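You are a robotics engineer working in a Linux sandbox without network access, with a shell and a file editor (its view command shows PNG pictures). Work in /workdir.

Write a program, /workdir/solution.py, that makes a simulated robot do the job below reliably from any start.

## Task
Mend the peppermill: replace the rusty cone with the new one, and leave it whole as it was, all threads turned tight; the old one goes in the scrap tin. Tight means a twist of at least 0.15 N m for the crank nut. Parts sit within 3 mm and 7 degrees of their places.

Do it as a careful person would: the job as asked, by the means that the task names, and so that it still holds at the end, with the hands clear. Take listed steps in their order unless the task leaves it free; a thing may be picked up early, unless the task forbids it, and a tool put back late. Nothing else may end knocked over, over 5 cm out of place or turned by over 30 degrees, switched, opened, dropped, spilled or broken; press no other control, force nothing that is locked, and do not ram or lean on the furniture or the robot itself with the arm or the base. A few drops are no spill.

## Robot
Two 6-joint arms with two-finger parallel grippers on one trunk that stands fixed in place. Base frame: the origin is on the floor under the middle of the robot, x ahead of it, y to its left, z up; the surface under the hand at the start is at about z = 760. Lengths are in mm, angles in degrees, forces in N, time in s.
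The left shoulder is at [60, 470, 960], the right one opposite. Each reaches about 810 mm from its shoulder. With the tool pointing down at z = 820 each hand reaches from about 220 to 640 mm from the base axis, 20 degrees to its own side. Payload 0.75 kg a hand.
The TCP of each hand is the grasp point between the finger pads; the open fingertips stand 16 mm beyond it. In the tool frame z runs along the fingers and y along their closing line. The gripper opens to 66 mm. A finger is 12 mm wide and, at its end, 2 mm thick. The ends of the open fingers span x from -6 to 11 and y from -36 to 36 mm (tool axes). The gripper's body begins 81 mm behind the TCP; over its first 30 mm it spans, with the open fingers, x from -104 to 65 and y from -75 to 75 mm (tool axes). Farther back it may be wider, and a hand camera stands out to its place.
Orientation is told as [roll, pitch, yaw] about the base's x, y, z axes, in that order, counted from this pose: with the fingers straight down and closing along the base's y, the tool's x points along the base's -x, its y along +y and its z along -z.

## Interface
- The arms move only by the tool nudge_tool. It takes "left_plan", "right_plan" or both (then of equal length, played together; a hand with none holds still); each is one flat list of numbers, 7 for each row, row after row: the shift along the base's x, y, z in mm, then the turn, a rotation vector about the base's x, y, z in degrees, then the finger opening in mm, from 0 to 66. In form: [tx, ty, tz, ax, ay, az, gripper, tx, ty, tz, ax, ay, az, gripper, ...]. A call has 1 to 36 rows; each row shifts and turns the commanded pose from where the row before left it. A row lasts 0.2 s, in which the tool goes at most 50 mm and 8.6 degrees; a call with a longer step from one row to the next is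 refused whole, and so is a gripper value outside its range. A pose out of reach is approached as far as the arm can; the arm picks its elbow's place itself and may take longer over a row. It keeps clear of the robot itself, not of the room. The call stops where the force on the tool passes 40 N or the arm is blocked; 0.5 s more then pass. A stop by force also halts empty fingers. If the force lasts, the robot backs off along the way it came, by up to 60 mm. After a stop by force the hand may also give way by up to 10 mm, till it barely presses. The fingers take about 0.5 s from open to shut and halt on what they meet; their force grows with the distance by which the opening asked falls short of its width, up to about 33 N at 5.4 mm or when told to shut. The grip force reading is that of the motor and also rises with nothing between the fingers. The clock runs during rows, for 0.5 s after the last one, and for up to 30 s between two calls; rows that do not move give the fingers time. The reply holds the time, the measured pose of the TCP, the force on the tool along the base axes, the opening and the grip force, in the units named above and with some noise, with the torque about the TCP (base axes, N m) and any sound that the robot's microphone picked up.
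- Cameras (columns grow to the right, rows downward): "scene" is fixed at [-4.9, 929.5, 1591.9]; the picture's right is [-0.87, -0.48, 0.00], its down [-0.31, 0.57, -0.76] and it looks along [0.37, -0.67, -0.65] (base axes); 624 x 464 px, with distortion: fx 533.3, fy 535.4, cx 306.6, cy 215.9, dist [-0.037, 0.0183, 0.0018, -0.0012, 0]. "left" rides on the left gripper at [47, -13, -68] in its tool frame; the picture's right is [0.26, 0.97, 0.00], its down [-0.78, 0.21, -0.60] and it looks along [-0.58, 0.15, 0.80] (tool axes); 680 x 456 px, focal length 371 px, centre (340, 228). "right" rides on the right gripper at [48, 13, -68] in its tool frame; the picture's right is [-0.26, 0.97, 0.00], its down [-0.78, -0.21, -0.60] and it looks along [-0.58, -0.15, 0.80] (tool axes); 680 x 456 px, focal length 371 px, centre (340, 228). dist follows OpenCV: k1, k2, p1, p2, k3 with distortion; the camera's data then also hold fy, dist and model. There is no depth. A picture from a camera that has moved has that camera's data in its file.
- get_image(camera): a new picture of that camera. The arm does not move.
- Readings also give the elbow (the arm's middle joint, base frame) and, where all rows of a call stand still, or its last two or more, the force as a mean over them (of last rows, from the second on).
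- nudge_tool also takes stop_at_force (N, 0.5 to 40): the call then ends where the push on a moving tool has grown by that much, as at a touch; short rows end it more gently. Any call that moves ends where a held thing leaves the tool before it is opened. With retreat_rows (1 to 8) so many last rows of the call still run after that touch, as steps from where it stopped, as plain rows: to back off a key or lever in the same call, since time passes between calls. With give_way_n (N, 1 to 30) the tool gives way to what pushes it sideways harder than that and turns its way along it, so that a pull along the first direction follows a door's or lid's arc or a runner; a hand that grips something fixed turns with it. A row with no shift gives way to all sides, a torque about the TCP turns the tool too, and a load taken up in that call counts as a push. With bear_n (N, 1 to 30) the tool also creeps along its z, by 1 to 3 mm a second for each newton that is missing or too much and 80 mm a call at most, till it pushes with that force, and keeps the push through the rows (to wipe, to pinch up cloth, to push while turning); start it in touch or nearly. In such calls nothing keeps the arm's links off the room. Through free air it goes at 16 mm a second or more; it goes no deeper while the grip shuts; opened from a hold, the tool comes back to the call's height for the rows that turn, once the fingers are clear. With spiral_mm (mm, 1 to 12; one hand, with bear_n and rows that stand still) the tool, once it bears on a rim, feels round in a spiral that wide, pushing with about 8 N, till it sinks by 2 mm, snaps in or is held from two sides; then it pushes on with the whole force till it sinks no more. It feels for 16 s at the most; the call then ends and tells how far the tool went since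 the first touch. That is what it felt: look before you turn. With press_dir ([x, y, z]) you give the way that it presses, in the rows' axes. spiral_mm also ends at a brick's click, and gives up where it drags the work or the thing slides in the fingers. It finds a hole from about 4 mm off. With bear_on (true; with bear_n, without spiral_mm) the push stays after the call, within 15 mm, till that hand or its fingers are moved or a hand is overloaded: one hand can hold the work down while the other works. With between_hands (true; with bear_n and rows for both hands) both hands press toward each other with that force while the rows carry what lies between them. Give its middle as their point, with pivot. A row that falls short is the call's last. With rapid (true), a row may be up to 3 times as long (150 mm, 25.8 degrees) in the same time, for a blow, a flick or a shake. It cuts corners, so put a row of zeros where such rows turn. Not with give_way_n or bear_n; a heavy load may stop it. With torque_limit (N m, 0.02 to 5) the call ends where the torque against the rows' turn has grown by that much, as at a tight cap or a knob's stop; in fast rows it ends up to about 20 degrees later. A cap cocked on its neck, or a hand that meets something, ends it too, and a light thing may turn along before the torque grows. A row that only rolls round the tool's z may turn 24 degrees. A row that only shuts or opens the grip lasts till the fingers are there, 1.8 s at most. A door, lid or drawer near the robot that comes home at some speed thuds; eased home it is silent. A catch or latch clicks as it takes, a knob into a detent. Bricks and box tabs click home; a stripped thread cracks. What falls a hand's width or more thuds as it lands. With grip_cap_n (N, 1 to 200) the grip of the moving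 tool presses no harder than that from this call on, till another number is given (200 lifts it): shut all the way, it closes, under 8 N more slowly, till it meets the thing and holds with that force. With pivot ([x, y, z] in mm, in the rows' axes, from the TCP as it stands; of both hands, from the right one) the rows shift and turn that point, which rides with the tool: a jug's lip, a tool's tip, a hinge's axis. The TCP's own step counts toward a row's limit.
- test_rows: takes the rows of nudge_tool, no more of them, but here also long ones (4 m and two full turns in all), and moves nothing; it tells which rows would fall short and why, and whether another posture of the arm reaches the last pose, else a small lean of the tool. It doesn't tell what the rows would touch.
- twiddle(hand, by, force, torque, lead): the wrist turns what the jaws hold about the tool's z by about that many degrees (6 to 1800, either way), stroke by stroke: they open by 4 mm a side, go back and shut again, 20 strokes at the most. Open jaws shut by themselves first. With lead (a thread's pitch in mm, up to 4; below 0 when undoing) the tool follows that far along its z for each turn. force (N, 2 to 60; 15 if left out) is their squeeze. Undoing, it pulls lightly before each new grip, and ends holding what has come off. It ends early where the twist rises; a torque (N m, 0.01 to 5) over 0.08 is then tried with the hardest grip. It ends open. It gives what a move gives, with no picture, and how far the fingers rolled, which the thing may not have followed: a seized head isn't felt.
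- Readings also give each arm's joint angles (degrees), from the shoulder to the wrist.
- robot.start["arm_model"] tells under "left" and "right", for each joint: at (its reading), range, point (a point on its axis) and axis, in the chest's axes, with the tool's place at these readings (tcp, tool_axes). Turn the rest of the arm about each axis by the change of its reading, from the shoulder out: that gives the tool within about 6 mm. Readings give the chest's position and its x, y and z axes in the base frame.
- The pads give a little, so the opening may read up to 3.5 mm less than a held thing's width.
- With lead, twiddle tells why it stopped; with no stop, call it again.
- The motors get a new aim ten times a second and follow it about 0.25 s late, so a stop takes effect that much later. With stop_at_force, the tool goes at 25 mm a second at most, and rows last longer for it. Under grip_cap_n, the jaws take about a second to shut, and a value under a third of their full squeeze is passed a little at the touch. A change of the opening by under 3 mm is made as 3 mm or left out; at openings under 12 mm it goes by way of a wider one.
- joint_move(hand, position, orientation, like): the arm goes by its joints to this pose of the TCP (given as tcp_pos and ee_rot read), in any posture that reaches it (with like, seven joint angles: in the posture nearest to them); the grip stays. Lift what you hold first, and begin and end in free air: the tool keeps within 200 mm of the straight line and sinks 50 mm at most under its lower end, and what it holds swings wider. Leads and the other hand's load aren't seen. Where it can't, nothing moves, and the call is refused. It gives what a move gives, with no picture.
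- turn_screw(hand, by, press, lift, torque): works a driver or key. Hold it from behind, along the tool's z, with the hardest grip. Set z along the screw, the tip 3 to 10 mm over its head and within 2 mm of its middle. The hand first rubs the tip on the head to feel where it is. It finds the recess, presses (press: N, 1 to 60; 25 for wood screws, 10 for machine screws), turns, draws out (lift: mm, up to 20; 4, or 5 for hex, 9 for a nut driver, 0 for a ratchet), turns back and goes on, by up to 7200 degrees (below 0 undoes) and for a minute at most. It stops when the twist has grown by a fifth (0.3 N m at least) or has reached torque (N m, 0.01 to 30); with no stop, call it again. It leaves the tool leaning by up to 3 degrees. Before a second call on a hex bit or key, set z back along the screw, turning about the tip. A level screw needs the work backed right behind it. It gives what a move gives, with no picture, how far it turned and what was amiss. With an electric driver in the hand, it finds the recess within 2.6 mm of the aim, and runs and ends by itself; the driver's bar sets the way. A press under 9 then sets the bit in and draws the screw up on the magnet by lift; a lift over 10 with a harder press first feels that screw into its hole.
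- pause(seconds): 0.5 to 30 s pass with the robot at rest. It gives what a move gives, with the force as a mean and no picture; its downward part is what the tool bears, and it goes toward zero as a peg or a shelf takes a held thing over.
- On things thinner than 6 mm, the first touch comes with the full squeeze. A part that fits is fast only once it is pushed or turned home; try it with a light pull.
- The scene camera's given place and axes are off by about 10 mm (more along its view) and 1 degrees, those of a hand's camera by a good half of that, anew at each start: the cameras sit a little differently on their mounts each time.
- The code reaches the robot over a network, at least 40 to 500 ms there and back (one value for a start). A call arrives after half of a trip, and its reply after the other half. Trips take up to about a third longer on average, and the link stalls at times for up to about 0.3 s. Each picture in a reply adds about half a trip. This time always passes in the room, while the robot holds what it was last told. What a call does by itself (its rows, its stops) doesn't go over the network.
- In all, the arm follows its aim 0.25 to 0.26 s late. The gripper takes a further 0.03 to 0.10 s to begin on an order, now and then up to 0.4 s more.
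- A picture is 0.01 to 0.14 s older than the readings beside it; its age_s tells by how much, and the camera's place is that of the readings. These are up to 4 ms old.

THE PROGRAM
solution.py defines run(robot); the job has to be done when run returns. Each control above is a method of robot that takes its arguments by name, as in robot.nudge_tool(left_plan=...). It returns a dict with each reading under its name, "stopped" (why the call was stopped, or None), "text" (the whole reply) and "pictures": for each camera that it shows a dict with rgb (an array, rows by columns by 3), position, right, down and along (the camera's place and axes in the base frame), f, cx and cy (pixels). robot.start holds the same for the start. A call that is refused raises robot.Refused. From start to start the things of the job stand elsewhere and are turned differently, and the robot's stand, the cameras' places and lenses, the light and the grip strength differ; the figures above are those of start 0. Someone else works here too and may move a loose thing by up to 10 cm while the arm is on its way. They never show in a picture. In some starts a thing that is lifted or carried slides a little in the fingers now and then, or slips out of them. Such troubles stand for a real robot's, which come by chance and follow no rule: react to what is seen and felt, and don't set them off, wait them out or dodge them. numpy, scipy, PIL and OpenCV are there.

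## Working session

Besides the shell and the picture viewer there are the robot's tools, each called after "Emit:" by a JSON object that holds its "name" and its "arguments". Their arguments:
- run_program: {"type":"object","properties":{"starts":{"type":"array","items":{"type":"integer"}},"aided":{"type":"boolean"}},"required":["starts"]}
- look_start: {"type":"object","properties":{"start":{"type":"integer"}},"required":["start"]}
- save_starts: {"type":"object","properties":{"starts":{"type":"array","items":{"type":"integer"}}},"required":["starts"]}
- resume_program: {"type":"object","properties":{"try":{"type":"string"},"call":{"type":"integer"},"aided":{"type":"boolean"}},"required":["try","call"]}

Start 0 reads:
t: 0.0
left_tcp_pos: [300.9, 742.0, 1058.0]
left_ee_rot: [-1.1, 1.0, 0.1]
left_ft_force: [0.0, 1.0, -0.1]
left_moment: [0.01, 0.02, 0.02]
left_finger_gap: 65.9
left_grip_force: 0.0
left_joint angles: [-48.4, 1.8, 0.0, 88.3, -0.1, 91.5, -48.3]
left_elbow: [106.0, 521.2, 1258.2]
right_tcp_pos: [273.5, -93.3, 1066.2]
right_ee_rot: [-1.0, 0.5, 0.2]
right_ft_force: [-0.5, 0.1, 0.5]
right_moment: [-0.01, 0.01, 0.02]
right_finger_gap: 65.9
right_grip_force: 0.1
right_joint angles: [60.5, 15.7, 0.0, 67.9, -0.1, 97.5, 60.2]
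right_elbow: [128.0, -349.0, 1232.9]
chest position: [-0.0, -0.0, 959.9]
chest axes: [[1.0, -0.0002, 0.0], [0.0002, 1.0, 0.0], [0.0, 0.0, 1.0]]
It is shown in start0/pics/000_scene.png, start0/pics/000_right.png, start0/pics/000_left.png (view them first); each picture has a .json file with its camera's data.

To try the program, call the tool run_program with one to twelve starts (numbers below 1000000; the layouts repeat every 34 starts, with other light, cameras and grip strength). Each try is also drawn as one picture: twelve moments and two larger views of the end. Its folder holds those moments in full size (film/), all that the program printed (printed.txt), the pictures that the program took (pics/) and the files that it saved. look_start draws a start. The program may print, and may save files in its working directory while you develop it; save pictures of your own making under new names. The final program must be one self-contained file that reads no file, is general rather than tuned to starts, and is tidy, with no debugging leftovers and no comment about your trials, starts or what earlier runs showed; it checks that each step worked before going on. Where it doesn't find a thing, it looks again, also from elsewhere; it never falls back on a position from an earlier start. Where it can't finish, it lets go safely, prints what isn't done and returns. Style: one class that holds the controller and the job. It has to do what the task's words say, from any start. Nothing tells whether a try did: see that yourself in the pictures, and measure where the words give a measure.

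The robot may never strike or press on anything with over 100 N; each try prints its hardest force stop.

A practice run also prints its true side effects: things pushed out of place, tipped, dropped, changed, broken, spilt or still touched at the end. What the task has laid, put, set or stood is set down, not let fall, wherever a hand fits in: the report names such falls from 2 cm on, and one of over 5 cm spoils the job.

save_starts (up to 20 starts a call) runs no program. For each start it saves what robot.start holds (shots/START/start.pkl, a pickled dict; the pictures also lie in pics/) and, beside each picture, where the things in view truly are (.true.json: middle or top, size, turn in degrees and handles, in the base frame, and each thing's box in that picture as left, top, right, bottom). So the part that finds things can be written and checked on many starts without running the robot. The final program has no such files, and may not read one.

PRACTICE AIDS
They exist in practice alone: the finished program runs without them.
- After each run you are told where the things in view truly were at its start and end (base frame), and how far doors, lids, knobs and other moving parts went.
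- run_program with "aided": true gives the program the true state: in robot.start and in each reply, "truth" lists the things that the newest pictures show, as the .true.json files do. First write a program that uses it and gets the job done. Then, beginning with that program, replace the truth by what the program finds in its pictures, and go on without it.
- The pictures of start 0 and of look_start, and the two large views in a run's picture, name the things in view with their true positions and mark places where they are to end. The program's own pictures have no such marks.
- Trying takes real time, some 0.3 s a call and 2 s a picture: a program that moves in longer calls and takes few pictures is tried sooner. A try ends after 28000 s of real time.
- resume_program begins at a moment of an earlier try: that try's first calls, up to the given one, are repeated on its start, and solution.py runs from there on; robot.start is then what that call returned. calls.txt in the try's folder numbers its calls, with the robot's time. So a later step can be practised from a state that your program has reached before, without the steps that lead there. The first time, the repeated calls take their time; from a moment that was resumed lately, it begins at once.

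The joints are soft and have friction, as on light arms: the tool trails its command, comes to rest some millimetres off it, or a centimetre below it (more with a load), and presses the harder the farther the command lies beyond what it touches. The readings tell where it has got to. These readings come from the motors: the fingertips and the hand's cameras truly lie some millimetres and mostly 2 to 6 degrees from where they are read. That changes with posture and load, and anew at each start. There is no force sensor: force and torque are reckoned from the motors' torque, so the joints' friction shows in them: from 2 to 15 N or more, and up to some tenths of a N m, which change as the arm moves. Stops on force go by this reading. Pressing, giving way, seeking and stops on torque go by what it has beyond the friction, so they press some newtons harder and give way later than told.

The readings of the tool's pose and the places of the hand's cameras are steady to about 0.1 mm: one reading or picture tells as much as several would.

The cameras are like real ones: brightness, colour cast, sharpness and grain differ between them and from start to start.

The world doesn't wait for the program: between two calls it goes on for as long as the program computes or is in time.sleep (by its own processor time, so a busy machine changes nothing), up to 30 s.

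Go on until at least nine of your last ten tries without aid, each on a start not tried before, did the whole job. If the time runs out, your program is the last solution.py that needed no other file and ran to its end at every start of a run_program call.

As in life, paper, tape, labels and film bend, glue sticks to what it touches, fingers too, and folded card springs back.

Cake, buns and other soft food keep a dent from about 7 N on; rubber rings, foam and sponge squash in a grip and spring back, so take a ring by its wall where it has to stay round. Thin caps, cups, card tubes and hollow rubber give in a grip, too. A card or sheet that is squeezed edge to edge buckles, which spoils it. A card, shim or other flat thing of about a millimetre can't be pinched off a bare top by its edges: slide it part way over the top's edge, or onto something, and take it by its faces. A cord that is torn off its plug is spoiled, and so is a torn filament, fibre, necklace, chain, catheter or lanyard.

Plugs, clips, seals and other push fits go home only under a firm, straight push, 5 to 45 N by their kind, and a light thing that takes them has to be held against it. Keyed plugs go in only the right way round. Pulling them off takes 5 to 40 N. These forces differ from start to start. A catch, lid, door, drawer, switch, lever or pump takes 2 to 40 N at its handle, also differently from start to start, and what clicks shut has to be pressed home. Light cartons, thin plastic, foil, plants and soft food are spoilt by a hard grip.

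```bash
cd /workdir; ls -laR . | head -50; cat start0/pics/*.json; nproc; free -g; python3 -V; python3 -c "import cv2, numpy, scipy; print(cv2.__version__, numpy.__version__, scipy.__version__)"
```

```text
.:
total 16
drwxr-xr-x  4 agent agent 4096 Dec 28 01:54 .
drwxr-xr-x 22 root  root  4096 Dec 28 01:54 ..
drwxr-xr-x  2 agent agent 4096 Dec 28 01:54 pics
drwxr-xr-x  3 agent agent 4096 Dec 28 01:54 start0

./pics:
total 8
drwxr-xr-x 2 agent agent 4096 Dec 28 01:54 .
drwxr-xr-x 4 agent agent 4096 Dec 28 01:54 ..

./start0:
total 12
drwxr-xr-x 3 agent agent 4096 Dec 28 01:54 .
drwxr-xr-x 4 agent agent 4096 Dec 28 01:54 ..
drwxr-xr-x 2 agent agent 4096 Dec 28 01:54 pics

./start0/pics:
total 1180
drwxr-xr-x 2 agent agent   4096 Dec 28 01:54 .
drwxr-xr-x 3 agent agent   4096 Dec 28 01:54 ..
-rw-r--r-- 1 agent agent    195 Jan  1  1970 000_left.json
-rw-r--r-- 1 agent agent 405713 Jan  1  1970 000_left.png
-rw-r--r-- 1 agent agent    198 Jan  1  1970 000_right.json
-rw-r--r-- 1 agent agent 388542 Jan  1  1970 000_right.png
-rw-r--r-- 1 agent agent    273 Jan  1  1970 000_scene.json
-rw-r--r-- 1 agent agent 387108 Jan  1  1970 000_scene.png
{"position": [254.8, 730.3, 1127.3], "right": [-0.2582, 0.966, -0.0141], "down": [0.786, 0.2184, 0.5784], "along": [0.5618, 0.1383, -0.8157], "f": 370.7, "cx": 340.0, "cy": 228.0, "age_s": 0.021}{"position": [226.7, -79.7, 1134.1], "right": [0.2527, 0.9673, -0.0195], "down": [0.7811, -0.1921, 0.5941], "along": [0.5711, -0.1654, -0.8041], "f": 370.7, "cx": 340.0, "cy": 228.0, "age_s": 0.018}{"position": [-4.9, 929.5, 1591.9], "right": [-0.8748, -0.4845, 0.0], "down": [-0.3146, 0.568, -0.7605], "along": [0.3685, -0.6653, -0.6493], "f": 533.3, "cx": 306.6, "cy": 215.9, "fy": 535.4, "dist": [-0.037, 0.0183, 0.0018, -0.0012, 0], "model": "radial",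 "age_s": 0.023}2
               total        used        free      shared  buff/cache   available
Mem:               3           0           3           0           0           3
Swap:              0           0           0
Python 3.13.15
4.12.0 2.3.5 1.16.1
```

View /workdir/start0/pics/000_scene.png

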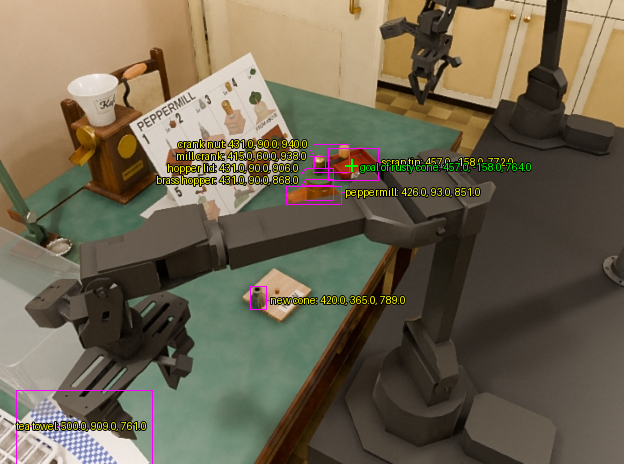

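View /workdir/start0/pics/000_right.png

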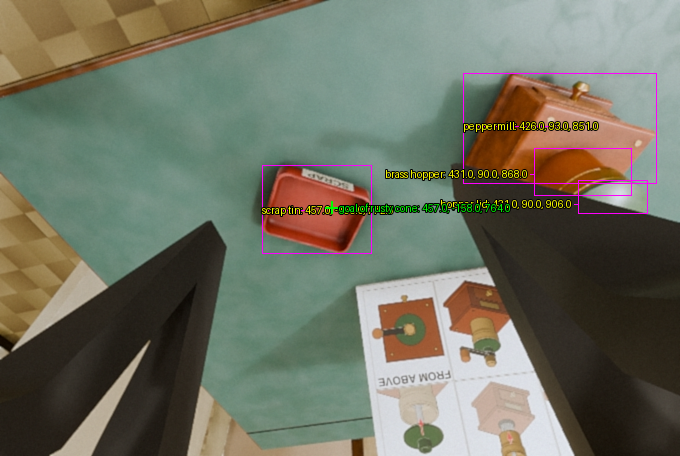

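View /workdir/start0/pics/000_left.png

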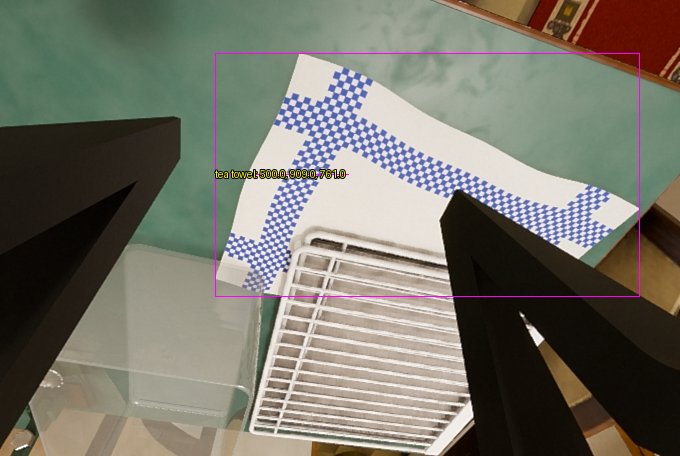

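Emit:
{"name": "save_starts", "arguments": {"starts": [0,1,2,3,4,5,6,7,8,9,10,11,12,13,14,15,16,17,18,19]}}

```text
shots/0: start.pkl, pics/000_scene.true.json, pics/000_right.true.json, pics/000_left.true.json
shots/1: start.pkl, pics/000_scene.true.json, pics/000_right.true.json, pics/000_left.true.json
shots/2: start.pkl, pics/000_scene.true.json, pics/000_right.true.json, pics/000_left.true.json
shots/3: start.pkl, pics/000_scene.true.json, pics/000_right.true.json, pics/000_left.true.json
shots/4: start.pkl, pics/000_scene.true.json, pics/000_right.true.json, pics/000_left.true.json
shots/5: start.pkl, pics/000_scene.true.json, pics/000_right.true.json, pics/000_left.true.json
shots/6: start.pkl, pics/000_scene.true.json, pics/000_right.true.json, pics/000_left.true.json
shots/7: start.pkl, pics/000_scene.true.json, pics/000_right.true.json, pics/000_left.true.json
shots/8: start.pkl, pics/000_scene.true.json, pics/000_right.true.json, pics/000_left.true.json
shots/9: start.pkl, pics/000_scene.true.json, pics/000_right.true.json, pics/000_left.true.json
shots/10: start.pkl, pics/000_scene.true.json, pics/000_right.true.json, pics/000_left.true.json
shots/11: start.pkl, pics/000_scene.true.json, pics/000_right.true.json, pics/000_left.true.json
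shots/12: start.pkl, pics/000_scene.true.json, pics/000_right.true.json, pics/000_left.true.json
shots/13: start.pkl, pics/000_scene.true.json, pics/000_right.true.json, pics/000_left.true.json
shots/14: start.pkl, pics/000_scene.true.json, pics/000_right.true.json, pics/000_left.true.json
shots/15: start.pkl, pics/000_scene.true.json, pics/000_right.true.json, pics/000_left.true.json
shots/16: start.pkl, pics/000_scene.true.json, pics/000_right.true.json, pics/000_left.true.json
shots/17: start.pkl, pics/000_scene.true.json, pics/000_right.true.json, pics/000_left.true.json
shots/18: start.pkl, pics/000_scene.true.json, pics/000_right.true.json, pics/000_left.true.json
shots/19: start.pkl, pics/000_scene.true.json, pics/000_right.true.json, pics/000_left.true.json
```

Emit:
{"name": "look_start", "arguments": {"start": 1}}

```text
t: 0.0
left_tcp_pos: [307.2, 175.4, 1066.7]
left_ee_rot: [0.8, 0.8, -0.2]
left_ft_force: [-0.4, 0.0, -0.3]
left_moment: [0.0, -0.02, -0.01]
left_finger_gap: 66.0
left_grip_force: 0.0
left_joint angles: [50.0, 5.7, 0.0, 81.7, 0.1, 93.8, 49.8]
left_elbow: [117.0, 402.2, 1253.0]
right_tcp_pos: [273.9, -92.6, 1112.9]
right_ee_rot: [-0.9, 0.4, 0.3]
right_ft_force: [-0.3, -0.4, -0.3]
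right_moment: [-0.01, 0.0, -0.01]
right_finger_gap: 66.0
right_grip_force: 0.1
right_joint angles: [60.5, 18.1, 0.0, 55.2, -0.1, 107.7, 60.1]
right_elbow: [133.9, -339.1, 1226.9]
chest position: [0.3, 0.0, 959.8]
chest axes: [[1.0, -0.0002, 0.0], [0.0002, 1.0, 0.0], [0.0, 0.0, 1.0]]
pictures: runs/002_start1/pics/000_scene.png, runs/002_start1/pics/000_right.png, runs/002_start1/pics/000_left.png
```

Emit:
{"name": "save_starts", "arguments": {"starts": [20,21,22,23,24,25,26,27,28,29,30,31,32,33]}}

```text
shots/20: start.pkl, pics/000_scene.true.json, pics/000_right.true.json, pics/000_left.true.json
shots/21: start.pkl, pics/000_scene.true.json, pics/000_right.true.json, pics/000_left.true.json
shots/22: start.pkl, pics/000_scene.true.json, pics/000_right.true.json, pics/000_left.true.json
shots/23: start.pkl, pics/000_scene.true.json, pics/000_right.true.json, pics/000_left.true.json
shots/24: start.pkl, pics/000_scene.true.json, pics/000_right.true.json, pics/000_left.true.json
shots/25: start.pkl, pics/000_scene.true.json, pics/000_right.true.json, pics/000_left.true.json
shots/26: start.pkl, pics/000_scene.true.json, pics/000_right.true.json, pics/000_left.true.json
shots/27: start.pkl, pics/000_scene.true.json, pics/000_right.true.json, pics/000_left.true.json
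shots/28: start.pkl, pics/000_scene.true.json, pics/000_right.true.json, pics/000_left.true.json
shots/29: start.pkl, pics/000_scene.true.json, pics/000_right.true.json, pics/000_left.true.json
shots/30: start.pkl, pics/000_scene.true.json, pics/000_right.true.json, pics/000_left.true.json
shots/31: start.pkl, pics/000_scene.true.json, pics/000_right.true.json, pics/000_left.true.json
shots/32: start.pkl, pics/000_scene.true.json, pics/000_right.true.json, pics/000_left.true.json
shots/33: start.pkl, pics/000_scene.true.json, pics/000_right.true.json, pics/000_left.true.json
```

```bash
cd /workdir; cat shots/0/pics/000_scene.true.json; echo; cat shots/0/pics/000_right.true.json; echo; python3 -c "
import pickle
d=pickle.load(open('shots/0/start.pkl','rb'))
for k,v in d.items():
    if k=='pictures':
        for c,p in v.items(): print(c,{a:(b if a!='rgb' else b.shape) for a,b in p.items()})
    else: print(k,':',v)
"
```

```text
{"time_s": 0.0, "things": [{"name": "peppermill", "centre": [426.0, 93.0, 851.0], "size": [114.0, 126.0, 183.0], "yaw": -118.0, "tilt": 0, "foot_top_z": [760.0, 943.0], "box": [286, 186, 341, 204]}, {"name": "new cone", "centre": [420.0, 365.0, 789.0], "size": [34.0, 34.0, 38.0], "yaw": -161.0, "tilt": 0, "foot_top_z": [770.0, 808.0], "box": [250, 286, 266, 309]}, {"name": "brass hopper", "centre": [431.0, 90.0, 868.0], "size": [60.0, 60.0, 60.0], "yaw": -118.0, "tilt": 0, "foot_top_z": [838.0, 898.0], "box": [305, 179, 333, 200]}, {"name": "hopper lid", "centre": [431.0, 90.0, 906.0], "size": [62.0, 62.0, 28.0], "yaw": -118.0, "tilt": 0, "foot_top_z": [892.0, 920.0], "box": [305, 168, 333, 185]}, {"name": "mill crank", "centre": [415.0, 60.0, 938.0], "size": [87.0, 22.0, 35.0], "yaw": -118.0, "tilt": 0, "foot_top_z": [920.0, 955.0], "box": [313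, 144, 349, 172]}, {"name": "crank nut", "centre": [431.0, 90.0, 940.0], "size": [24.0, 24.0, 20.0], "yaw": -118.0, "tilt": 0, "foot_top_z": [930.0, 950.0], "box": [314, 156, 325, 168]}, {"name": "scrap", "top": [457.0, -158.0, 764.0], "size": [104.0, 84.0], "yaw": -125.0}, {"name": "scrap tin", "centre": [457.0, -158.0, 772.0], "size": [110.0, 90.0, 25.0], "yaw": -125.0, "tilt": 0, "foot_top_z": [760.0, 785.0], "box": [328, 148, 378, 180]}, {"name": "tea towel", "centre": [500.0, 909.0, 761.0], "corners": [[668.0, 1099.0, 761.0], [375.0, 1145.0, 761.0], [326.0, 725.0, 761.0], [617.0, 682.0, 767.0]], "top_z": 768.0, "own_corners": [[375.0, 1145.0, 761.0], [326.0, 725.0, 761.0], [617.0, 682.0, 767.0], [668.0, 1099.0, 761.0]], "lies_open": 1.0, "box": [16, 390, 152, 466]}]}
{"time_s": 0.0, "things": [{"name": "peppermill", "centre": [426.0, 93.0, 851.0], "size": [114.0, 126.0, 183.0], "yaw": -118.0, "tilt": 0, "foot_top_z": [760.0, 943.0], "box": [463, 73, 656, 183]}, {"name": "new cone", "centre": [420.0, 365.0, 789.0], "size": [34.0, 34.0, 38.0], "yaw": -161.0, "tilt": 0, "foot_top_z": [770.0, 808.0]}, {"name": "brass hopper", "centre": [431.0, 90.0, 868.0], "size": [60.0, 60.0, 60.0], "yaw": -118.0, "tilt": 0, "foot_top_z": [838.0, 898.0], "box": [534, 148, 631, 195]}, {"name": "hopper lid", "centre": [431.0, 90.0, 906.0], "size": [62.0, 62.0, 28.0], "yaw": -118.0, "tilt": 0, "foot_top_z": [892.0, 920.0], "box": [578, 180, 647, 213]}, {"name": "mill crank", "centre": [415.0, 60.0, 938.0], "size": [87.0, 22.0, 35.0], "yaw": -118.0, "tilt": 0, "foot_top_z": [920.0, 955.0]}, {"name": "crank nut", "centre": [431.0, 90.0, 940.0], "size": [24.0, 24.0, 20.0], "yaw": -118.0, "tilt": 0, "foot_top_z": [930.0, 950.0]}, {"name": "scrap", "top": [457.0, -158.0, 764.0], "size": [104.0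, 84.0], "yaw": -125.0}, {"name": "scrap tin", "centre": [457.0, -158.0, 772.0], "size": [110.0, 90.0, 25.0], "yaw": -125.0, "tilt": 0, "foot_top_z": [760.0, 785.0], "box": [262, 165, 371, 253]}, {"name": "tea towel", "centre": [500.0, 909.0, 761.0], "corners": [[668.0, 1099.0, 761.0], [375.0, 1145.0, 761.0], [326.0, 725.0, 761.0], [617.0, 682.0, 767.0]], "top_z": 768.0, "own_corners": [[375.0, 1145.0, 761.0], [326.0, 725.0, 761.0], [617.0, 682.0, 767.0], [668.0, 1099.0, 761.0]], "lies_open": 1.0}]}
stopped : None
text : t: 0.0
left_tcp_pos: [300.9, 742.0, 1058.0]
left_ee_rot: [-1.1, 1.0, 0.1]
left_ft_force: [0.0, 1.0, -0.1]
left_moment: [0.01, 0.02, 0.02]
left_finger_gap: 65.9
left_grip_force: 0.0
left_joint angles: [-48.4, 1.8, 0.0, 88.3, -0.1, 91.5, -48.3]
left_elbow: [106.0, 521.2, 1258.2]
right_tcp_pos: [273.5, -93.3, 1066.2]
right_ee_rot: [-1.0, 0.5, 0.2]
right_ft_force: [-0.5, 0.1, 0.5]
right_moment: [-0.01, 0.01, 0.02]
right_finger_gap: 65.9
right_grip_force: 0.1
right_joint angles: [60.5, 15.7, 0.0, 67.9, -0.1, 97.5, 60.2]
right_elbow: [128.0, -349.0, 1232.9]
chest position: [-0.0, -0.0, 959.9]
chest axes: [[1.0, -0.0002, 0.0], [0.0002, 1.0, 0.0], [0.0, 0.0, 1.0]]
t : 0.0
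left_tcp_pos : [300.9, 742.0, 1058.0]
left_ee_rot : [-1.1, 1.0, 0.1]
left_ft_force : [0.0, 1.0, -0.1]
left_moment : [0.01, 0.02, 0.02]
left_finger_gap : 65.9
left_grip_force : 0.0
left_joint angles : [-48.4, 1.8, 0.0, 88.3, -0.1, 91.5, -48.3]
left_elbow : [106.0, 521.2, 1258.2]
right_tcp_pos : [273.5, -93.3, 1066.2]
right_ee_rot : [-1.0, 0.5, 0.2]
right_ft_force : [-0.5, 0.1, 0.5]
right_moment : [-0.01, 0.01, 0.02]
right_finger_gap : 65.9
right_grip_force : 0.1
right_joint angles : [60.5, 15.7, 0.0, 67.9, -0.1, 97.5, 60.2]
right_elbow : [128.0, -349.0, 1232.9]
chest position : [-0.0, -0.0, 959.9]
chest axes : [[1.0, -0.0002, 0.0], [0.0002, 1.0, 0.0], [0.0, 0.0, 1.0]]
scene {'position': array([  -4.9,  929.5, 1591.9]), 'right': array([-0.8748, -0.4845,  0.    ]), 'down': array([-0.3146,  0.568 , -0.7605]), 'along': array([ 0.3685, -0.6653, -0.6493]), 'f': 533.3, 'cx': 306.6, 'cy': 215.9, 'fy': 535.4, 'dist': array([-0.037 ,  0.0183,  0.0018, -0.0012,  0.    ]), 'model': 'radial', 'age_s': 0.023, 'rgb': (464, 624, 3)}
right {'position': array([ 226.7,  -79.7, 1134.1]), 'right': array([ 0.2527,  0.9673, -0.0195]), 'down': array([ 0.7811, -0.1921,  0.5941]), 'along': array([ 0.5711, -0.1654, -0.8041]), 'f': 370.7, 'cx': 340.0, 'cy': 228.0, 'age_s': 0.018, 'rgb': (456, 680, 3)}
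left {'position': array([ 254.8,  730.3, 1127.3]), 'right': array([-0.2582,  0.966 , -0.0141]), 'down': array([0.786 , 0.2184, 0.5784]), 'along': array([ 0.5618,  0.1383, -0.8157]), 'f': 370.7, 'cx': 340.0, 'cy': 228.0, 'age_s': 0.021, 'rgb': (456, 680, 3)}
arm_model : {'left': {'at': [-48.42, 1.76, 0.01, 88.29, -0.09, 91.49, -48.34], 'range': [[-175.0, 175.0], [-104.0, 70.0], [0.0, 0.0], [2.0, 178.0], [-175.0, 175.0], [-105.0, 126.0], [-175.0, 175.0]], 'point': [[60.0, 470.0, -48.0], [60.0, 470.0, 0.0], [60.0, 470.0, 0.0], [105.6, 521.4, 298.0], [238.3, 671.0, 297.9], [304.7, 745.8, 297.8], [302.7, 743.8, 193.1]], 'axis': [[0.0, 0.0, -1.0], [-0.748, 0.6637, 0.0], [0.0, 0.0, 0.0], [-0.748, 0.6637, 0.0], [-0.6637, -0.748, 0.0007], [-0.748, 0.6637, 0.0017], [0.019, 0.0189, 0.9996]], 'slides': [False, False, False, False, False, False, False], 'tcp': [301.0, 742.0, 98.1], 'tool_axes': [[-0.9998, -0.002, 0.0182], [-0.0023, 0.9998, -0.0189], [-0.0182, -0.0189, -0.9997]]}, 'right': {'at': [60.49, 15.75, 0.01, 67.88, -0.07, 97.5, 60.24], 'range': [[-175.0, 175.0], [-104.0, 70.0], [0.0, 0.0], [2.0, 178.0], [-175.0, 175.0], [-105.0, 126.0], [-175.0, 175.0]], 'point': [[60.0, -470.0, -48.1], [60.0, -470.0, 0.0], [60.0, -470.0, 0.0], [128.3, -349.3, 272.6], [226.2, -176.3, 294.8], [275.2, -89.8, 305.9], [274.3, -91.6, 201.1]], 'axis': [[0.0, 0.0, 1.0], [-0.8703, 0.4925, 0.0], [0.0, 0.0, 0.0], [-0.8703, 0.4925, 0.0], [0.4895, 0.8649, 0.111], [-0.8702, 0.4926, -0.0012], [-0.0087, -0.0177, -0.9998]], 'slides': [False, False, False, False, False, False, False], 'tcp': [273.5, -93.3, 106.2], 'tool_axes': [[-1.0, -0.0034, 0.008], [-0.0035, 0.9998, -0.0176], [-0.0079, -0.0177, -0.9998]]}}
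```

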